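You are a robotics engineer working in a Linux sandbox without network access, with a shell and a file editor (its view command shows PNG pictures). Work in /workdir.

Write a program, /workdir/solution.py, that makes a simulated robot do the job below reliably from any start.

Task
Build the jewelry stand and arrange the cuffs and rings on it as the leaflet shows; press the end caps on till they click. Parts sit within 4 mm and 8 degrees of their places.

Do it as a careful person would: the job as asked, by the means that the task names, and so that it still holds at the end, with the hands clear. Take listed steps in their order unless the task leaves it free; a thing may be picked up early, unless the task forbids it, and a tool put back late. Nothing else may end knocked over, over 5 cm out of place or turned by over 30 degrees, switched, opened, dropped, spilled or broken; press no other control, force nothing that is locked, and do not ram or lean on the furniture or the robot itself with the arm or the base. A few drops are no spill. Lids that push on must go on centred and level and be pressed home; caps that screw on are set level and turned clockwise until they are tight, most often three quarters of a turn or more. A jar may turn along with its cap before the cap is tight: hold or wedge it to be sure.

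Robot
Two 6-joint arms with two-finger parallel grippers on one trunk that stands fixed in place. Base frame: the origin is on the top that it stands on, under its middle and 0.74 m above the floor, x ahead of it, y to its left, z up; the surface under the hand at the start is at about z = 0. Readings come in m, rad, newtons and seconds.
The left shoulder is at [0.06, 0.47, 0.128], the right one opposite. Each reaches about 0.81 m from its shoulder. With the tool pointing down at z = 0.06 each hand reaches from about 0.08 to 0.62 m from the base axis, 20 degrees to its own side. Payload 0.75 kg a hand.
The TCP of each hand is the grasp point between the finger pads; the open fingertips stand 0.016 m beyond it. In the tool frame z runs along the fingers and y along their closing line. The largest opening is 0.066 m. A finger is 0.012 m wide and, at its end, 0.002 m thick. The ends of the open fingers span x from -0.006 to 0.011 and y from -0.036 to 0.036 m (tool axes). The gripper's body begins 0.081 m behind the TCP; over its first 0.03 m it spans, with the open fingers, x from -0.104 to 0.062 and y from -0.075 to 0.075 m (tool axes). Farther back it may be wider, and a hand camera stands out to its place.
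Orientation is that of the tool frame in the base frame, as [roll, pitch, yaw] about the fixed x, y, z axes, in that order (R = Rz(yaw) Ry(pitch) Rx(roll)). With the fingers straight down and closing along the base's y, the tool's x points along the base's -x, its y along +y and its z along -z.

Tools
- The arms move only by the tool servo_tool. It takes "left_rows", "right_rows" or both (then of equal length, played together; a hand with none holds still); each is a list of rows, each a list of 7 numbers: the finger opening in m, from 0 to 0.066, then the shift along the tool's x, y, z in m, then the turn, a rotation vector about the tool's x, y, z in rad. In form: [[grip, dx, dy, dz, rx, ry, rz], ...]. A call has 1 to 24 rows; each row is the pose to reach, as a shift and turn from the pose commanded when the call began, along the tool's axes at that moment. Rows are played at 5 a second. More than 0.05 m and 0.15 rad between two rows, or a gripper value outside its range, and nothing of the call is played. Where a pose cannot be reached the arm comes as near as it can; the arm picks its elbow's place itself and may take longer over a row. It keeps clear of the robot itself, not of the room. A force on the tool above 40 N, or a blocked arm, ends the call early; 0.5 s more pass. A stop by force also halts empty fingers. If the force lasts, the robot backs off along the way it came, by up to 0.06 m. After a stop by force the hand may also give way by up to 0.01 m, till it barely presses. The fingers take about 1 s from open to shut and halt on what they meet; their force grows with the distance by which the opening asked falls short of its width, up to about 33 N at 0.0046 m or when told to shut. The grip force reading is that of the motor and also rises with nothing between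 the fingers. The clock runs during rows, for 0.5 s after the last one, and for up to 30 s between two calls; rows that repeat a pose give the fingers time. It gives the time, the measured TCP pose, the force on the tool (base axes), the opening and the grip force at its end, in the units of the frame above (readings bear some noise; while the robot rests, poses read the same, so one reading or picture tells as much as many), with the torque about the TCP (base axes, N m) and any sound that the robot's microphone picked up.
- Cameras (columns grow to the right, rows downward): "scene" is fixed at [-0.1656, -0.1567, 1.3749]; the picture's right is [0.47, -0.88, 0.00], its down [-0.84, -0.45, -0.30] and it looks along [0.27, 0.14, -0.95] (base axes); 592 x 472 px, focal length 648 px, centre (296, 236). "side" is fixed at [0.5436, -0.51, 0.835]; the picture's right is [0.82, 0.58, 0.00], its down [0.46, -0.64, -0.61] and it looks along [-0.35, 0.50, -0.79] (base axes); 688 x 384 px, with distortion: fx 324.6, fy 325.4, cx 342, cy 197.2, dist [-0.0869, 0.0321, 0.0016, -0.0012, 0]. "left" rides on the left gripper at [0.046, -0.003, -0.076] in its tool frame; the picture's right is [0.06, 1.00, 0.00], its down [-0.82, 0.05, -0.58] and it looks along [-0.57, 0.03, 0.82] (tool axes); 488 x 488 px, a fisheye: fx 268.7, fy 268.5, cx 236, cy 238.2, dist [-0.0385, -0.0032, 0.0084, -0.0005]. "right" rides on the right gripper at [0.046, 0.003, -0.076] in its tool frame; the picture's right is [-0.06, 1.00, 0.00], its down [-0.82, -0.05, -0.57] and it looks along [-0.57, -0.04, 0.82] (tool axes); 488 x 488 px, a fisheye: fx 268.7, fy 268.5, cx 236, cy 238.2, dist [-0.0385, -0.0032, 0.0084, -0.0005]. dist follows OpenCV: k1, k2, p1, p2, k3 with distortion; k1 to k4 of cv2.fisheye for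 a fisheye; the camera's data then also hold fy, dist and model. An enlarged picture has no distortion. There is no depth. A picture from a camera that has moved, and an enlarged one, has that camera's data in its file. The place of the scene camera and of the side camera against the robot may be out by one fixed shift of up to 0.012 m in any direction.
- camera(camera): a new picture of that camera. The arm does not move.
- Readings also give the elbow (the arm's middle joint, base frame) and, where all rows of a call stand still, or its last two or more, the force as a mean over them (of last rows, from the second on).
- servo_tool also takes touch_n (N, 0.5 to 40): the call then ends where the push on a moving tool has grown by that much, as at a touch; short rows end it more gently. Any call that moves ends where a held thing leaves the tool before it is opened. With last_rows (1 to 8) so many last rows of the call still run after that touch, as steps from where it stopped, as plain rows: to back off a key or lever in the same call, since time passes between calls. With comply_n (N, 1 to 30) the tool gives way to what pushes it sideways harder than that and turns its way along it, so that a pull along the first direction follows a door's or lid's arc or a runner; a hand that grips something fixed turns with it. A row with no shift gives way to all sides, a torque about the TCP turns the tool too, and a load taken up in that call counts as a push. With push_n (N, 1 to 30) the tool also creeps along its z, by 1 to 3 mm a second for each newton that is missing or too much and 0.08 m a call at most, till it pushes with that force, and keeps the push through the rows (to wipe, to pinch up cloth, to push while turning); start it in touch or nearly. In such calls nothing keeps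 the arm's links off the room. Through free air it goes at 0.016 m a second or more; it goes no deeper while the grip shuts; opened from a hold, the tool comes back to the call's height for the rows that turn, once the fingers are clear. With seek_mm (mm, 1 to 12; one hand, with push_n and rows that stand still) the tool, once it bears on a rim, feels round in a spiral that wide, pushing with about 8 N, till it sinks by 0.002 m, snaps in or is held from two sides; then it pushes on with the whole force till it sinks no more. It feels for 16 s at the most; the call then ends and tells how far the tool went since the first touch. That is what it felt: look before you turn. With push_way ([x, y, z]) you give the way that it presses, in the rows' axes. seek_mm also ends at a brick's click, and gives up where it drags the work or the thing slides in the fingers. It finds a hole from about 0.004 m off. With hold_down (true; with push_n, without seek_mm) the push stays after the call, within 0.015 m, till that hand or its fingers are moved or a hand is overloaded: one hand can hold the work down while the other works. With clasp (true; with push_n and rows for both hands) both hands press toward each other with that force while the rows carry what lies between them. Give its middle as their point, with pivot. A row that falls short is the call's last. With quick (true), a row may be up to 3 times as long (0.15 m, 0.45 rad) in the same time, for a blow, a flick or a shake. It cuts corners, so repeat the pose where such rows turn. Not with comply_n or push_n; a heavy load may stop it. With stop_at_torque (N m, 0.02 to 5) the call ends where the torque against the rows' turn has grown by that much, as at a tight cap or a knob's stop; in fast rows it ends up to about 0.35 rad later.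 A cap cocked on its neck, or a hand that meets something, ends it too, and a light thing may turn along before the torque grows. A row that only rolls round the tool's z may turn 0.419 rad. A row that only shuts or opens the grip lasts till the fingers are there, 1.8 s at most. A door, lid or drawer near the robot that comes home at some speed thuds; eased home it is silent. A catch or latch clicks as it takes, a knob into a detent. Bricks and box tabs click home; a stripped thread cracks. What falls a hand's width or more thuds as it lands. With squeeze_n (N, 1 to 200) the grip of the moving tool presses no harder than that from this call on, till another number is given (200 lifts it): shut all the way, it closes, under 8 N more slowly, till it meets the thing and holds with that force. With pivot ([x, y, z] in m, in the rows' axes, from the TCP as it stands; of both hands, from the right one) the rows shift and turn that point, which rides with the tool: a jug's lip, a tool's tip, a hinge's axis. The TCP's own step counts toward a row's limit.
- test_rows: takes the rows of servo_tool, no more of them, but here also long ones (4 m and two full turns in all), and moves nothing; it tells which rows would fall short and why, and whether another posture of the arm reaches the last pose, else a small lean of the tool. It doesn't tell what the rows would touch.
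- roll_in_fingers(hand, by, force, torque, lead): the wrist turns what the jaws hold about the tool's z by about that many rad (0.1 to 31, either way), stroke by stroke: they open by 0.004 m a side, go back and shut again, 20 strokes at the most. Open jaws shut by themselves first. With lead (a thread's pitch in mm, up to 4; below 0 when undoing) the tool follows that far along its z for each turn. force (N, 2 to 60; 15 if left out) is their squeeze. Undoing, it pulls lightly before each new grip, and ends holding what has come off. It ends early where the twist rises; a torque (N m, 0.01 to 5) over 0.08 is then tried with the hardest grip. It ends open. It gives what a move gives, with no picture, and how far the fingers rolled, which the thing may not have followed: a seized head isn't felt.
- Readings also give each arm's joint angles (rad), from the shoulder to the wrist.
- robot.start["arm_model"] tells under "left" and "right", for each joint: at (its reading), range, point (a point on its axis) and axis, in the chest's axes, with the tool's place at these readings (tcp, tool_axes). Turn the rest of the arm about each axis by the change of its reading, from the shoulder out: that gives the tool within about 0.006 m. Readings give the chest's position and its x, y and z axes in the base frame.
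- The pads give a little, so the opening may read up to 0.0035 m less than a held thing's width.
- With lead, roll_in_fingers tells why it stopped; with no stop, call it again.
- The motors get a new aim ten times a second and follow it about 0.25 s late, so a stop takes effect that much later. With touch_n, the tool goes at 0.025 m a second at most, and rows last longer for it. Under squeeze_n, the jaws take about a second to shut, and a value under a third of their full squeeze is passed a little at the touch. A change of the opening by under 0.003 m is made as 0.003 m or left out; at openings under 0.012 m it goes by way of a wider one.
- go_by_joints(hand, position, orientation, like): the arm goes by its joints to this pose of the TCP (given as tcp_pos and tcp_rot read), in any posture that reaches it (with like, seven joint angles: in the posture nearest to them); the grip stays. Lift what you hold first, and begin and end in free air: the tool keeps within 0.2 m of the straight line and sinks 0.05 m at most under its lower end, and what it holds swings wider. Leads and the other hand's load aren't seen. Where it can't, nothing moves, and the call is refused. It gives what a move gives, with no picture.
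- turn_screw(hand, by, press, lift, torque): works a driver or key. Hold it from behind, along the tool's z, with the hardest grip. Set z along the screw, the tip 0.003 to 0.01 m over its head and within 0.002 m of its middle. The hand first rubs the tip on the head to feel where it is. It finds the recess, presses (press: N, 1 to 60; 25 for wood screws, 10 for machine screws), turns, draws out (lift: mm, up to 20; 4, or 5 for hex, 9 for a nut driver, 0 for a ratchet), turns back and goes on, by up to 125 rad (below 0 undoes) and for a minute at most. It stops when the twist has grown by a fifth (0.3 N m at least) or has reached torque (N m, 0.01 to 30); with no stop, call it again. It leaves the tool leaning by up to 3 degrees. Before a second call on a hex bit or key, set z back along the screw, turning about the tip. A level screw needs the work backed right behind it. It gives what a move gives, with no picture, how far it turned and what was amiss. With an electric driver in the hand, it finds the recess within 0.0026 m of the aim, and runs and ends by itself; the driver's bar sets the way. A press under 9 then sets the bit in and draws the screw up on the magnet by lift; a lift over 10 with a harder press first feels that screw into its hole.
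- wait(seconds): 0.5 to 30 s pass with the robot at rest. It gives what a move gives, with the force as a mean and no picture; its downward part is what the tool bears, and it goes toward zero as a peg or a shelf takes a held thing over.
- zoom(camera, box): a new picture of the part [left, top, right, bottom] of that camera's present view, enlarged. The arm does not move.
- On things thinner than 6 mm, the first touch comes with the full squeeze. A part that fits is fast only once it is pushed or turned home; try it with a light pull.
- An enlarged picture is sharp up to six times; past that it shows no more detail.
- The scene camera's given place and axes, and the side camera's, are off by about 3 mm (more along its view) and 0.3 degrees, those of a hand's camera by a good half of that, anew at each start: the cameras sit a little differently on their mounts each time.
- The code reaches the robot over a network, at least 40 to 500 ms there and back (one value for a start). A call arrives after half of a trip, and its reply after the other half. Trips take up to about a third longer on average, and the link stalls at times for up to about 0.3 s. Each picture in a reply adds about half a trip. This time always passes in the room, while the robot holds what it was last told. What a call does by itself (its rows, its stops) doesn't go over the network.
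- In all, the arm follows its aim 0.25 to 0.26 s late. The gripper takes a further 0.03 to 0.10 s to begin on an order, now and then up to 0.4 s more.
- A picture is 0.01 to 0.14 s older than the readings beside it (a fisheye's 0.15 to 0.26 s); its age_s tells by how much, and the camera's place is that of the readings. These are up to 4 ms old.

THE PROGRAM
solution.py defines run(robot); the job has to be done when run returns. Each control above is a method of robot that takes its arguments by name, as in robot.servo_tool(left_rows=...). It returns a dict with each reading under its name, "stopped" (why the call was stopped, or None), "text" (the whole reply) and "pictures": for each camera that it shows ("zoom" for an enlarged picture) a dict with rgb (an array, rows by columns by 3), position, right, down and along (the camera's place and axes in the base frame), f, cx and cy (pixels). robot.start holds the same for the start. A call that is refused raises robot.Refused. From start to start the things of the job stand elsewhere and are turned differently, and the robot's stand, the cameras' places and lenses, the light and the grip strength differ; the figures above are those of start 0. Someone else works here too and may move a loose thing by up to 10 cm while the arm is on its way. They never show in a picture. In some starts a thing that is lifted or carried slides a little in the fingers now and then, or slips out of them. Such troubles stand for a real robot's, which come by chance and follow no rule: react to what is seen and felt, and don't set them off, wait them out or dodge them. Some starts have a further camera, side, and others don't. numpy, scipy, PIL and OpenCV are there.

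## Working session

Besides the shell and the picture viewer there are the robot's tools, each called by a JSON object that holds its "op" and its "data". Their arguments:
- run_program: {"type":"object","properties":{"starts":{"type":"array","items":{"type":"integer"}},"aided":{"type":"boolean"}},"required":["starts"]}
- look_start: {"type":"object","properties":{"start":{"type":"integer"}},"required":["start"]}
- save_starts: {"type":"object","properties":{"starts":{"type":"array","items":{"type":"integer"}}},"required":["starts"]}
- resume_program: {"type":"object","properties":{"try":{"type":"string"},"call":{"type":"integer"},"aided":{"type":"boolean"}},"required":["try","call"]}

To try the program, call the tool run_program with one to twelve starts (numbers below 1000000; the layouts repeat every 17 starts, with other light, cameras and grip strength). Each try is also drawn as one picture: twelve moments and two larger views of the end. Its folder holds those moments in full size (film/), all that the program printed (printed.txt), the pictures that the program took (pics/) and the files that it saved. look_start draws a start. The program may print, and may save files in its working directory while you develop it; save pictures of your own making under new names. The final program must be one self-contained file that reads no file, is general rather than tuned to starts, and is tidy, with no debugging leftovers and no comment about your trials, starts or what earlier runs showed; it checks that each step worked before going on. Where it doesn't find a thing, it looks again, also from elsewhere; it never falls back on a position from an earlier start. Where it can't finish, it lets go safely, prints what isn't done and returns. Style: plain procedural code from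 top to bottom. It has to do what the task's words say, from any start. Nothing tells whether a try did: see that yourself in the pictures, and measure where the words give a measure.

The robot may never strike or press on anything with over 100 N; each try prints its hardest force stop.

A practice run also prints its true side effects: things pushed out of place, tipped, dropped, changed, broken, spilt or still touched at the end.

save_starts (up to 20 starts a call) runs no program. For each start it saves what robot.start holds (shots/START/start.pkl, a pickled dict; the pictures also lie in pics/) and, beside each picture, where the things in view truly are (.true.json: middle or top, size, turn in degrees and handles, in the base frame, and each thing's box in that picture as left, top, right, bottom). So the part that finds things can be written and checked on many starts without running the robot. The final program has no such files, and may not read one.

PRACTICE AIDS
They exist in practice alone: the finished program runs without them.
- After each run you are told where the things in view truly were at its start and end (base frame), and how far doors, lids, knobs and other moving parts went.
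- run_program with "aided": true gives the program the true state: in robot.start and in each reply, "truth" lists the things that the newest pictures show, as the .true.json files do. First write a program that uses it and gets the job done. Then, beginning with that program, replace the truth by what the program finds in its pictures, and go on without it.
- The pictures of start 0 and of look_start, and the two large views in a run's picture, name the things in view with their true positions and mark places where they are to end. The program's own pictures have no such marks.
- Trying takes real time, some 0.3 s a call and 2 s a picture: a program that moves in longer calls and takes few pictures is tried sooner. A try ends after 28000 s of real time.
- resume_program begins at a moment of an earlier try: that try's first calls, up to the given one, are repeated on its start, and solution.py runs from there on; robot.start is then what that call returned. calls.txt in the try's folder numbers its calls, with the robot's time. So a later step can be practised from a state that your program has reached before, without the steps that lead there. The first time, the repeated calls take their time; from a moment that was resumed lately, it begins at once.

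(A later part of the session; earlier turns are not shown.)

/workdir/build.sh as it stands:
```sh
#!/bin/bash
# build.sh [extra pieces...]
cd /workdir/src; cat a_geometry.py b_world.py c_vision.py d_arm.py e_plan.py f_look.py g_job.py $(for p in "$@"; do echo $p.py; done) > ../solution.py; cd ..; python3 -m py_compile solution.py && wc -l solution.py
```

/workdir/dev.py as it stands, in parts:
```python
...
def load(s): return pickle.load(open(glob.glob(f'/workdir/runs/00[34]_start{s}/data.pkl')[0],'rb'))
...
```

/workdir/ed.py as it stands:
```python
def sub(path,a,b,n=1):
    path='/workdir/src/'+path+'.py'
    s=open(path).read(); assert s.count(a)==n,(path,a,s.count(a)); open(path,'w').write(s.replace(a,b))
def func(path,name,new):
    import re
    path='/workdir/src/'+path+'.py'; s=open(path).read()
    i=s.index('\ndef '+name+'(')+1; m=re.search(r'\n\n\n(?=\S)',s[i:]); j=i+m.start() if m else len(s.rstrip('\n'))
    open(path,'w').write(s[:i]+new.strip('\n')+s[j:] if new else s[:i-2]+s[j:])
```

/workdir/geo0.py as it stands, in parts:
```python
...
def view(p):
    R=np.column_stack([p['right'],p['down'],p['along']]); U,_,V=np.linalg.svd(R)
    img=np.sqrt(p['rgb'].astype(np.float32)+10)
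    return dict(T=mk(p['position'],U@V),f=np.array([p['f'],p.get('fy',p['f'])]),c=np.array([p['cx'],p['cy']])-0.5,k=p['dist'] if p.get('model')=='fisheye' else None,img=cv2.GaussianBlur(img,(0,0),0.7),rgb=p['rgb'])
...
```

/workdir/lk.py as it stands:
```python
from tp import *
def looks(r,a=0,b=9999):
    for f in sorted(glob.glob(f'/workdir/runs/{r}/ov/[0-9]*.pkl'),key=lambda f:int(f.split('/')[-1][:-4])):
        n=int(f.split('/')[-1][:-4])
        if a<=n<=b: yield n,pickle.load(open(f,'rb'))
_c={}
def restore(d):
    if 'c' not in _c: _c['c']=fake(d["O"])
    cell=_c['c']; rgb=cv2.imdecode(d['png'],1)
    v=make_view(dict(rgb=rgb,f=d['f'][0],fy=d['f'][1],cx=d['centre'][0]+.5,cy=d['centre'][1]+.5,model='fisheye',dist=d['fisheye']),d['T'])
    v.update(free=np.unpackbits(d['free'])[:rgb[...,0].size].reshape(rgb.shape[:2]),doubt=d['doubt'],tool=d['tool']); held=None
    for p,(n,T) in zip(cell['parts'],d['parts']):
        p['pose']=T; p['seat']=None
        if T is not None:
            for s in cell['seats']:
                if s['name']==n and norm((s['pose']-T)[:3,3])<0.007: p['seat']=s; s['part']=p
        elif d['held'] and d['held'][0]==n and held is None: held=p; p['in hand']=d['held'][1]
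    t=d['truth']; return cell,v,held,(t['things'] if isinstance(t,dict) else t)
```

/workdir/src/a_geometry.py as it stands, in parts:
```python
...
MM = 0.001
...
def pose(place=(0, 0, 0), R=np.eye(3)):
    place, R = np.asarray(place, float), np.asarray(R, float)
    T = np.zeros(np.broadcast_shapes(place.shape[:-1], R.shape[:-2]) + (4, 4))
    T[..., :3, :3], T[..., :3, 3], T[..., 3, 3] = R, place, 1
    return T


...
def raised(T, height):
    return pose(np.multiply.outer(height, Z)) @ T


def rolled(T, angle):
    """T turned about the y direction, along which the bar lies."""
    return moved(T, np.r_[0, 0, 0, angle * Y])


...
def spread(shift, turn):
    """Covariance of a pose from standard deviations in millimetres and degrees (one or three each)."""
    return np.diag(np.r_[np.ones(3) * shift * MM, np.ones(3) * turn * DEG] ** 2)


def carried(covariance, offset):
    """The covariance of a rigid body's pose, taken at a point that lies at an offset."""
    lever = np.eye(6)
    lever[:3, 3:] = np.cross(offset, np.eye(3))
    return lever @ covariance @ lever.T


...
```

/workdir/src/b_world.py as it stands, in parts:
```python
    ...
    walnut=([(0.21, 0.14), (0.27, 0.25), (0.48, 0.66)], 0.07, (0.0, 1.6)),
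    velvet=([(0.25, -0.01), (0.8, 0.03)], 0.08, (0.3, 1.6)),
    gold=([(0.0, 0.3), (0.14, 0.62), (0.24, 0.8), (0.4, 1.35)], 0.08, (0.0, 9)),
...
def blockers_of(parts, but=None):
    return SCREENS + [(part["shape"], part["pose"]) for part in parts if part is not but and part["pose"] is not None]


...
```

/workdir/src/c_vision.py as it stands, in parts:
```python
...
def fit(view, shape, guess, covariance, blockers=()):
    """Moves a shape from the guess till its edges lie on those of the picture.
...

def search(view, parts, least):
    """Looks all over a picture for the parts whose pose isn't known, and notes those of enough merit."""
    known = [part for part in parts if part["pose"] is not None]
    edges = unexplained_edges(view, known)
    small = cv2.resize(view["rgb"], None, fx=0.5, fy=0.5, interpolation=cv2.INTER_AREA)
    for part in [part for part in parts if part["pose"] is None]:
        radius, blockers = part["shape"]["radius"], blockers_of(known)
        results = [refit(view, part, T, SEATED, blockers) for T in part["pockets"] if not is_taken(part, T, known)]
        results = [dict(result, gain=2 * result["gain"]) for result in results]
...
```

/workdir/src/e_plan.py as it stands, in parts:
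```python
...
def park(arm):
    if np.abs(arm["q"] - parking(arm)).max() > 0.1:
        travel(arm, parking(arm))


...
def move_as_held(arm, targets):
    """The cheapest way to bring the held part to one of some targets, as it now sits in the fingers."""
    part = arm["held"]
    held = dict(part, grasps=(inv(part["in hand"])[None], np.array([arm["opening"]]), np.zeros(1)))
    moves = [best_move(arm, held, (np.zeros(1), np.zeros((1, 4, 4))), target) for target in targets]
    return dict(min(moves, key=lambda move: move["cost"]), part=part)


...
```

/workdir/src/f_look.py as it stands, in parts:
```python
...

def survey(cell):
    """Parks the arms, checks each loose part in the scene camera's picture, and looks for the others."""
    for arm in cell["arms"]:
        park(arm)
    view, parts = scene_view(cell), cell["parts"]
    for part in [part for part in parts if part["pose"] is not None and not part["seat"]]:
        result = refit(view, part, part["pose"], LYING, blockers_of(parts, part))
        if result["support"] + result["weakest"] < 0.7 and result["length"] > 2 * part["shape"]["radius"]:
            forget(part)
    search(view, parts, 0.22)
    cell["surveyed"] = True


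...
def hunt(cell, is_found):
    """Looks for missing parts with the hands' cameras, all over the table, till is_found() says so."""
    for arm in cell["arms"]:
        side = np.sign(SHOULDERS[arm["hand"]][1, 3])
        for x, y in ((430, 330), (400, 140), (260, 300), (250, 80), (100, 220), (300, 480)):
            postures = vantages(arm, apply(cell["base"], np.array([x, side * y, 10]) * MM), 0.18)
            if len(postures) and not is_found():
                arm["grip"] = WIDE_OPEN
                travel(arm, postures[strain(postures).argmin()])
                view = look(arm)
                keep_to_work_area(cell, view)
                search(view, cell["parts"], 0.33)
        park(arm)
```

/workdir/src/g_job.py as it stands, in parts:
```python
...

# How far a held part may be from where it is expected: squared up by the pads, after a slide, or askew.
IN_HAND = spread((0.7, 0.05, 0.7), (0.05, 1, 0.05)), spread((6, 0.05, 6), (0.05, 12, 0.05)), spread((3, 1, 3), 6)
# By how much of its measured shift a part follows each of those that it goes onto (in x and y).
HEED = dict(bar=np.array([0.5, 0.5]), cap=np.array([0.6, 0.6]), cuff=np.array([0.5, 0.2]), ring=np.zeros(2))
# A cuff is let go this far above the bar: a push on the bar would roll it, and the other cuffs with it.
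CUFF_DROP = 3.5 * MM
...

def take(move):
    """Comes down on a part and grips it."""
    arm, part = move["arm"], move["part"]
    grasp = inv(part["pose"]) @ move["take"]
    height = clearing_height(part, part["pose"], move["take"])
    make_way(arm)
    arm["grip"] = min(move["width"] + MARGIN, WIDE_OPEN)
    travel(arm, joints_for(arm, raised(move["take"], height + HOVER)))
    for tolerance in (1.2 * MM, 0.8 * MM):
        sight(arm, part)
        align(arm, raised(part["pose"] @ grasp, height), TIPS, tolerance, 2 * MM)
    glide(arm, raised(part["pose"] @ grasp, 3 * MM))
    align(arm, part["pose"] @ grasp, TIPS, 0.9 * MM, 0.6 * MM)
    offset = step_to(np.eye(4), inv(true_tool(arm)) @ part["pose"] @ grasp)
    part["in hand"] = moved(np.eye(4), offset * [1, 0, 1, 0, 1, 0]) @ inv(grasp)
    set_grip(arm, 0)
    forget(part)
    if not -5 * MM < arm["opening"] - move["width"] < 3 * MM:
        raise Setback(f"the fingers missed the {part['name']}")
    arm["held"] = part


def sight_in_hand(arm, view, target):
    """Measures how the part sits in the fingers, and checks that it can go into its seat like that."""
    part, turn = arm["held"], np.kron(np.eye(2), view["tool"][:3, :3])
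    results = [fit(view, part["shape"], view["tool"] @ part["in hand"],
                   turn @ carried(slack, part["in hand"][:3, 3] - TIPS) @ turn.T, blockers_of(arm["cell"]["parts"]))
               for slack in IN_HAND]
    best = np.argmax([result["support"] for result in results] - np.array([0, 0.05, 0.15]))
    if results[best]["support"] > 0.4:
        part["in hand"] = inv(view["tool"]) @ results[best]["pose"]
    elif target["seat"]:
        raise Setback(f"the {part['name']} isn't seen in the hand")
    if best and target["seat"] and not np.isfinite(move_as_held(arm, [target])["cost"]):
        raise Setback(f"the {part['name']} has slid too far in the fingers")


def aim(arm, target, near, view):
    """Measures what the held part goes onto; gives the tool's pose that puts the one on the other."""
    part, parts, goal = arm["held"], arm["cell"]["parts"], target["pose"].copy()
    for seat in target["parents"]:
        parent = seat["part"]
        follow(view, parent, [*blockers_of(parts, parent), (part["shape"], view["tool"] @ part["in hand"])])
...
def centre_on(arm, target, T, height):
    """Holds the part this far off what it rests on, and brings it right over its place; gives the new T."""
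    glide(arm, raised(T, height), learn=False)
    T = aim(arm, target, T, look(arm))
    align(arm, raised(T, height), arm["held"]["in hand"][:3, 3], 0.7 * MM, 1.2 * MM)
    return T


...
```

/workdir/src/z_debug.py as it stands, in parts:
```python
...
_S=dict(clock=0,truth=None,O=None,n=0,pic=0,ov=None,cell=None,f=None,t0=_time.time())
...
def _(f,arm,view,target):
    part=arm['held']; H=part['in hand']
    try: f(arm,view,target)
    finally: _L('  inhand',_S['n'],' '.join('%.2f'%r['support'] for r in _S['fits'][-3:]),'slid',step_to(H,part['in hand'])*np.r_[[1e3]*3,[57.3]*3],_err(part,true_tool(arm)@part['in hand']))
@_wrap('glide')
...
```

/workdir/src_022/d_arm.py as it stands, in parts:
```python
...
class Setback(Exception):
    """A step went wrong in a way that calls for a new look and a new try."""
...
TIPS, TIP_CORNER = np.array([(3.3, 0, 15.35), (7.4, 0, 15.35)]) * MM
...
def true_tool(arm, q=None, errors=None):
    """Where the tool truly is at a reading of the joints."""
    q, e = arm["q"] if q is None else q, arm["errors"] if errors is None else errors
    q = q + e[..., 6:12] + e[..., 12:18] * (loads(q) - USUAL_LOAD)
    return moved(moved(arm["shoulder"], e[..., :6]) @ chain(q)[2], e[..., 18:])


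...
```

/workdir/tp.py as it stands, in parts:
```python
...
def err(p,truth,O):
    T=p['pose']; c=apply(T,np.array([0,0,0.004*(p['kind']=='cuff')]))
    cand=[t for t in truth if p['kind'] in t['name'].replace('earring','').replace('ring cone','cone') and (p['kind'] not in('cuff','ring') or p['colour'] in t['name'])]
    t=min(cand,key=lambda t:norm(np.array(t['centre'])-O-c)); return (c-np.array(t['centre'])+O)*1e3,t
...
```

```bash
cd /workdir && export OMP_NUM_THREADS=1 OPENBLAS_NUM_THREADS=1 && cat > ih.py <<'E'
from lk import *
import sys,os
out=[]
for r in sys.argv[2:]:
    ns=[int(l.split()[2]) for l in open(f'runs/{r}/log.txt') if ' inhand ' in l]
    for n in ns:
        if not os.path.exists(f'runs/{r}/ov/{n:03d}.pkl'): continue
        d=pickle.load(open(f'runs/{r}/ov/{n:03d}.pkl','rb'))
        if d['O'] is None or not d['truth']: continue
        cell,v,p,truth=restore(d)
        if p is None: continue
        turn=np.kron(np.eye(2), v["tool"][:3, :3]); T=v['tool']@p['in hand']; bl=blockers_of(cell['parts'])
        def E(T):
            try: return err(dict(p,pose=T),truth,d['O'])[0]
            except Exception: return np.full(3,np.nan)
        res=[]
        for k,drop in((0,0),(1,0),(2,0),(1,8),(1,16),(1,24),(1,32)):
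            x=fit(v,p['shape'],raised(T,-drop*MM),turn@carried(IN_HAND[k],p['in hand'][:3,3]-TIPS)@turn.T,bl)
            res.append((x['support'],x['weakest'],x['length'],E(x['pose'])))
        out.append((r,n,p['kind'],E(T),res))
pickle.dump(out,open(f'v/ih{sys.argv[1]}.pkl','wb'))
E
R=$(ls -d runs/02[1-9]* | cut -d/ -f2); A=$(echo "$R" | awk 'NR%2==0'); B=$(echo "$R" | awk 'NR%2==1'); time (python3 ih.py a $A & python3 ih.py b $B; wait)
cat > ih2.py <<'E'
import pickle,numpy as np
np.set_printoptions(precision=1,suppress=True,linewidth=200)
D=pickle.load(open('v/iha.pkl','rb'))+pickle.load(open('v/ihb.pkl','rb')); print(len(D))
for r,n,k,e0,res in D:
    s=np.array([x[0] for x in res]); old=np.argmax(s[:3]-[0,.05,.15]); new=np.argmax(s-[0,.05,.15,.08,.1,.12,.14])
    if np.linalg.norm(e0)>3.5 or old!=new or np.linalg.norm(res[new][3])>3.5 or s[new]<.45:
        print(r[:3],r[9:],n,k,e0,'old',old,'%.0f'%np.linalg.norm(res[old][3]),'new',new,'%.0f'%np.linalg.norm(res[new][3]),' '.join('%.2f/%.2f:%.0f'%(x[0],x[1],np.linalg.norm(x[3])) for x in res))
E
python3 ih2.py
```

```text
423
024 1031 408 cuff [ 0.9 -0.2  6.4] old 1 1 new 1 1 0.40/0.36:4 0.68/0.64:1 0.69/0.64:1 0.69/0.65:1 0.69/0.64:1 0.70/0.65:1 0.21/0.08:31
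028 1025 228 bar [0.2 2.1 5.9] old 1 1 new 1 1 0.63/0.21:3 0.74/0.60:1 0.76/0.61:1 0.74/0.60:1 0.74/0.60:1 0.74/0.62:1 0.74/0.59:1
028 1025 532 cuff [0.1 0.8 3.6] old 0 0 new 0 0 0.77/0.72:0 0.80/0.75:1 0.82/0.81:1 0.80/0.75:1 0.80/0.75:1 0.82/0.81:1 0.29/0.03:28
028 1036 694 ring [-1.6 -0.  -0.6] old 1 11 new 1 11 0.40/0.26:2 0.53/0.36:11 0.52/0.38:1 0.55/0.28:21 0.55/0.28:21 0.55/0.28:21 0.45/0.26:32
029 1045 88 upright [ 0.4 -0.3 16.7] old 0 14 new 4 1 0.36/0.27:14 0.39/0.29:13 0.44/0.39:13 0.38/0.29:13 0.55/0.46:1 0.55/0.45:1 0.55/0.45:1
029 1045 95 upright [ 0.1  1.3 16.1] old 0 13 new 4 1 0.42/0.39:13 0.44/0.36:11 0.47/0.45:12 0.63/0.47:2 0.65/0.48:1 0.65/0.48:1 0.63/0.47:2
029 1045 107 upright [-0.4  1.8 11.9] old 1 2 new 1 2 0.45/0.44:12 0.58/0.43:2 0.45/0.44:12 0.58/0.44:2 0.60/0.47:1 0.60/0.47:1 0.59/0.46:1
029 1045 162 upright [ 0.1  0.7 25.7] old 0 25 new 5 1 0.47/0.32:25 0.49/0.40:20 0.55/0.49:24 0.49/0.40:20 0.50/0.41:20 0.64/0.56:1 0.64/0.56:1
029 1045 180 upright [ 0.8  0.3 19.1] old 0 19 new 4 3 0.38/0.14:19 0.36/0.30:28 0.44/0.18:23 0.49/0.45:7 0.64/0.54:3 0.63/0.54:3 0.55/0.39:12
029 1045 187 upright [ 0.3  6.1 10.2] old 1 2 new 1 2 0.36/0.26:11 0.78/0.62:2 0.40/0.31:10 0.75/0.55:2 0.77/0.62:2 0.76/0.61:2 0.51/0.33:12
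029 1045 444 cap [-0.4  0.6 -0.1] old 1 4 new 1 4 0.74/0.65:1 0.80/0.28:4 0.81/0.43:3 0.74/0.66:1 0.79/0.21:4 0.57/0.20:14 0.40/0.13:30
029 1045 519 cuff [-0.3  0.6  5. ] old 1 2 new 1 2 0.45/0.33:3 0.74/0.64:2 0.74/0.66:2 0.74/0.64:2 0.36/0.22:8 0.33/0.22:13 0.26/0.17:22
029 1052 190 cap [0.5 0.2 0.2] old 1 4 new 1 4 0.77/0.75:1 0.83/0.27:4 0.85/0.44:3 0.83/0.23:4 0.81/0.20:4 0.39/0.10:28 0.39/0.10:29
029 1052 221 cap [ 0.5 -2.1 -3.8] old 0 4 new 0 4 0.90/0.32:4 0.90/0.32:4 0.91/0.47:4 0.90/0.32:4 0.90/0.32:4 0.60/0.26:11 0.41/0.14:36
029 1052 352 cuff [1.9 0.  7. ] old 1 1 new 1 1 0.23/0.15:5 0.67/0.64:1 0.68/0.64:1 0.66/0.63:1 0.65/0.59:1 0.63/0.55:1 0.49/0.32:6
029 1052 550 cuff [ 0.6 -1.1  4.4] old 0 1 new 0 1 0.77/0.74:1 0.79/0.76:1 0.80/0.78:1 0.78/0.75:1 0.78/0.75:1 0.78/0.75:1 0.34/0.08:23
022 1022 92 upright [ 0.1 -0.5 -6.8] old 1 1 new 1 1 0.44/0.36:4 0.57/0.55:1 0.57/0.53:1 0.57/0.54:1 0.43/0.26:21 0.42/0.05:33 0.17/0.02:44
024 1033 482 cuff [0.6 0.8 7.5] old 1 1 new 1 1 0.36/0.14:9 0.82/0.79:1 0.83/0.82:1 0.82/0.79:1 0.82/0.79:1 0.81/0.79:1 0.82/0.79:1
028 1035 712 ring [-0.6  1.6 -2.8] old 1 4 new 1 4 0.47/0.37:3 0.58/0.36:4 0.60/0.39:4 0.59/0.37:4 0.17/0.08:17 0.18/0.08:21 0.19/0.09:45
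real	0m37.626s
user	1m6.452s
sys	0m1.430s
```

```bash
cd /workdir && export OMP_NUM_THREADS=1 OPENBLAS_NUM_THREADS=1 && cat > e3.py <<'E'
from ed import *
sub('g_job','''# How far a held part may be from where it is expected: squared up by the pads, after a slide, or askew.
IN_HAND = spread((0.7, 0.05, 0.7), (0.05, 1, 0.05)), spread((6, 0.05, 6), (0.05, 12, 0.05)), spread((3, 1, 3), 6)
''','')
sub('g_job','cuff=np.array([0.5, 0.2])','cuff=np.array([0.25, 0.2])')
func('g_job','sight_in_hand','''
def sight_in_hand(arm, view, target):
    """Measures how the part sits in the fingers, and checks that it can go into its seat like that."""
    part, turn, results = arm["held"], np.kron(np.eye(2), view["tool"][:3, :3]), []
    size = min(part["shape"]["radius"], 60 * MM)
    slide = min(0.25 * size / MM, 6)
    squared, slid = spread((0.7, 0.05, 0.7), (0.05, 1, 0.05)), spread((slide, 0.05, slide), (0.05, 12, 0.05))
    for slack, drop, doubt in ((squared, 0, 0), (slid, 0, 0.05), (slid, 0.27, 0.09), (slid, 0.5, 0.12),
                               (spread((3, 1, 3), 6), 0, 0.15)):
        result = fit(view, part["shape"], raised(view["tool"] @ part["in hand"], -drop * size),
                     turn @ carried(slack, part["in hand"][:3, 3] - TIPS) @ turn.T, blockers_of(arm["cell"]["parts"]))
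        results.append(dict(result, score=(result["support"] + result["weakest"]) / 2 - doubt))
    best = max(results, key=lambda result: result["score"])
    if best["support"] > 0.4:
        part["in hand"] = inv(view["tool"]) @ best["pose"]
    elif target["seat"]:
        raise Setback(f"the {part['name']} isn't seen in the hand")
    if best is not results[0] and target["seat"] and not np.isfinite(move_as_held(arm, [target])["cost"]):
        raise Setback(f"the {part['name']} has slid too far in the fingers")
''')
sub('g_job','''    take(move)
    T = true_tool(move["arm"])
    for height in (9 * MM, CUFF_DROP):
        T = centre_on(move["arm"], dict(seat, pose=rolled(seat["pose"], roll - 2 * lean)), T, height)
''','''    against = np.clip((seat["pose"] - part["pose"])[0, 3], -MM, MM) * X
    target = dict(seat, pose=pose(against) @ rolled(seat["pose"], roll - 2 * lean))
    take(move)
    T = true_tool(move["arm"])
    for height in (9 * MM, CUFF_DROP):
        T = centre_on(move["arm"], target, T, height)
''')
sub('z_debug',"for r in _S['fits'][-3:]),'slid'","for r in _S['fits'][-5:]),'slid'")
open('ih.py','w').write('''
from lk import *
import sys,os,tp
G=tp.sight_in_hand.__globals__; f0=G['fit']; F=[]
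def f(*a): F.append(f0(*a)); return F[-1]
G['fit']=f
for r in sys.argv[1:]:
    ns=[int(l.split()[2]) for l in open(f'runs/{r}/log.txt') if ' inhand ' in l]
    for n in ns:
        if not os.path.exists(f'runs/{r}/ov/{n:03d}.pkl'): continue
        d=pickle.load(open(f'runs/{r}/ov/{n:03d}.pkl','rb'))
        if d['O'] is None or not d['truth']: continue
        cell,v,p,truth=restore(d)
        if p is None: continue
        def E(T):
            try: return err(dict(p,pose=T),truth,d['O'])[0]
            except Exception: return np.full(3,np.nan)
        e0=E(v['tool']@p['in hand']); F.clear()
        sight_in_hand(dict(held=p,cell=cell),v,dict(seat=False)); e=E(v['tool']@p['in hand'])
        if norm(e0)>3.5 or norm(e)>2.5 or max(x['support'] for x in F)<.45: print(r,n,p['name'],e0.round(1),e.round(1),' '.join('%.2f/%.2f:%.0f'%(x['support'],x['weakest'],norm(E(x['pose']))) for x in F),flush=True)
''')
E
python3 e3.py; R=$(ls -d runs/02[1-9]* | cut -d/ -f2); A=$(echo "$R" | awk 'NR%2==0'); B=$(echo "$R" | awk 'NR%2==1'); time (python3 ih.py $A & python3 ih.py $B; wait)
```

```text
021_start1029 189 velvet bar [0.  2.8 0.6] [0.1 2.6 0.3] 0.70/0.66:3 0.70/0.65:2 0.71/0.67:2 0.08/0.05:29 0.70/0.65:2
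021_start1029 499 black cuff [-0.6 -1.3  0.3] [-0.7 -2.   1.7] 0.82/0.52:3 0.82/0.61:3 0.82/0.62:3 0.82/0.62:3 0.81/0.61:3
023_start1032 321 gold cap [-1.8 -1.6  0.8] [-2.4 -1.6  1.2] 0.77/0.75:3 0.77/0.75:3 0.78/0.75:3 0.77/0.75:3 0.78/0.76:3
022_start1022 92 walnut upright [ 0.1 -0.5 -6.8] [-0.7 -0.5 -0.9] 0.45/0.37:4 0.57/0.55:1 0.43/0.26:21 0.29/0.03:39 0.56/0.53:1
024_start1031 408 gold cuff [ 0.9 -0.2  6.4] [ 0.5 -0.3  1.3] 0.40/0.36:4 0.68/0.64:1 0.67/0.64:1 0.69/0.65:1 0.69/0.65:1
024_start1031 842 red ring [2.6 0.1 0.7] [ 3.5  0.1 -0.6] 0.76/0.69:3 0.78/0.78:4 0.79/0.79:3 0.79/0.79:3 0.78/0.70:3
028_start1025 228 velvet bar [0.2 2.1 5.9] [ 0.2 -1.3 -0.3] 0.63/0.21:3 0.74/0.60:1 0.74/0.60:1 0.75/0.59:1 0.76/0.61:1
028_start1025 532 black cuff [0.1 0.8 3.6] [ 0.2  0.4 -0.1] 0.77/0.72:0 0.80/0.75:1 0.80/0.75:1 0.80/0.75:1 0.82/0.81:1
024_start1033 482 black cuff [0.6 0.8 7.5] [ 0.6  0.5 -0.7] 0.35/0.13:9 0.82/0.79:1 0.82/0.79:1 0.82/0.79:1 0.83/0.82:1
024_start1033 733 silver ring [ 0.5  0.1 -1.5] [-0.   0.6 -2.7] 0.55/0.39:3 0.56/0.37:4 0.56/0.35:4 0.56/0.35:4 0.58/0.39:4
029_start1045 88 walnut upright [ 0.4 -0.3 16.7] [ 0.4 -0.2 -0.8] 0.36/0.26:14 0.40/0.31:13 0.55/0.46:1 0.55/0.45:1 0.44/0.39:13
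029_start1045 95 walnut upright [ 0.1  1.3 16.1] [ 0.6  0.9 -0.6] 0.42/0.39:13 0.44/0.36:11 0.65/0.48:1 0.63/0.47:2 0.44/0.36:11
029_start1045 107 walnut upright [-0.4  1.8 11.9] [ 1.   0.  -1.5] 0.45/0.44:12 0.58/0.43:2 0.60/0.47:1 0.59/0.47:1 0.45/0.44:12
029_start1045 162 walnut upright [ 0.1  0.7 25.7] [-0.2  0.6 20.5] 0.47/0.32:25 0.58/0.50:21 0.49/0.40:20 0.64/0.56:1 0.56/0.48:24
029_start1045 180 walnut upright [ 0.8  0.3 19.1] [ 0.7 -0.5 -3.2] 0.38/0.14:19 0.50/0.42:8 0.64/0.55:3 0.63/0.55:3 0.40/0.25:18
029_start1045 187 walnut upright [ 0.3  6.1 10.2] [ 0.4 -0.6 -2. ] 0.36/0.26:11 0.77/0.61:2 0.78/0.62:2 0.51/0.33:12 0.37/0.27:10
029_start1045 519 gold cuff [-0.3  0.6  5. ] [-0.3  0.2  1.7] 0.45/0.33:3 0.74/0.64:2 0.74/0.64:2 0.74/0.64:2 0.74/0.66:2
028_start1035 674 silver ring [-1.3  2.  -2.4] [ 0.   0.7 -2.9] 0.26/0.21:5 0.65/0.46:3 0.63/0.47:4 0.63/0.43:5 0.66/0.44:5
028_start1035 712 silver ring [-0.6  1.6 -2.8] [-0.9  1.9 -3.4] 0.47/0.37:3 0.58/0.36:4 0.59/0.37:4 0.59/0.37:4 0.59/0.36:4
029_start1052 221 gold cap [ 0.5 -2.1 -3.8] [ 0.5 -1.9 -3.3] 0.90/0.32:4 0.90/0.32:4 0.90/0.32:4 0.89/0.29:4 0.90/0.44:4
029_start1052 352 gold cuff [1.9 0.  7. ] [ 1.2 -0.1 -0.6] 0.22/0.14:5 0.67/0.64:1 0.67/0.63:1 0.65/0.60:1 0.68/0.64:1
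029_start1052 550 teal cuff [ 0.6 -1.1  4.4] [0.6 0.  0.7] 0.77/0.74:1 0.79/0.76:1 0.78/0.75:1 0.78/0.75:1 0.79/0.77:1
029_start1042 617 walnut cone [ 1.2 -0.1 -0.6] [ 2.9  0.8 -1. ] 0.82/0.75:1 0.88/0.79:3 0.86/0.79:4 0.47/0.45:22 0.89/0.83:4
real	0m23.216s
user	0m40.361s
sys	0m1.149s
```

```bash
cd /workdir && export OMP_NUM_THREADS=1 OPENBLAS_NUM_THREADS=1 && cat > e3.py <<'E'
from ed import *
sub('g_job','(slid, 0, 0.05), (slid, 0.27, 0.09), (slid, 0.5, 0.12)','(slid, 0, 0.06), (slid, 0.27, 0.08), (slid, 0.5, 0.09)')
sub('b_world','velvet=([(0.25, -0.01), (0.8, 0.03)], 0.08,','velvet=([(0.27, -0.01), (0.8, 0.05)], 0.1,')
sub('f_look','def survey(cell):','def survey(cell, least=0.27):')
sub('f_look','search(view, parts, 0.22)','search(view, parts, least)')
sub('f_look','''    """Looks for missing parts with the hands' cameras, all over the table, till is_found() says so."""''',
'''    """Looks for missing parts with the hands' cameras, then less strictly from above, till is_found() says so."""''')
sub('f_look','''                search(view, cell["parts"], 0.33)
        park(arm)
''','''                search(view, cell["parts"], 0.33)
        park(arm)
    for least in (0.21, 0.15):
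        if not is_found():
            survey(cell, least)
''')
E
python3 e3.py; python3 sv.py 029_start1038 191 2>&1 | grep -v WARN; ./build.sh z_debug; python3 -c "import solution"
```

```text
(np.float64(80.0), array([0.04, 0.07], dtype=float32))
velvet bar 0.32918775739863465 (array([0.3 , 0.49, 0.02]), array([ 0., -0.,  1.]))
{'support': 0.58, 'weakest': 0.53, 'length': 0.41, 'merit': 0.33} 0.6244213743363795 [0.66 0.17] 0.844134521484375 1.0
2087 solution.py
```

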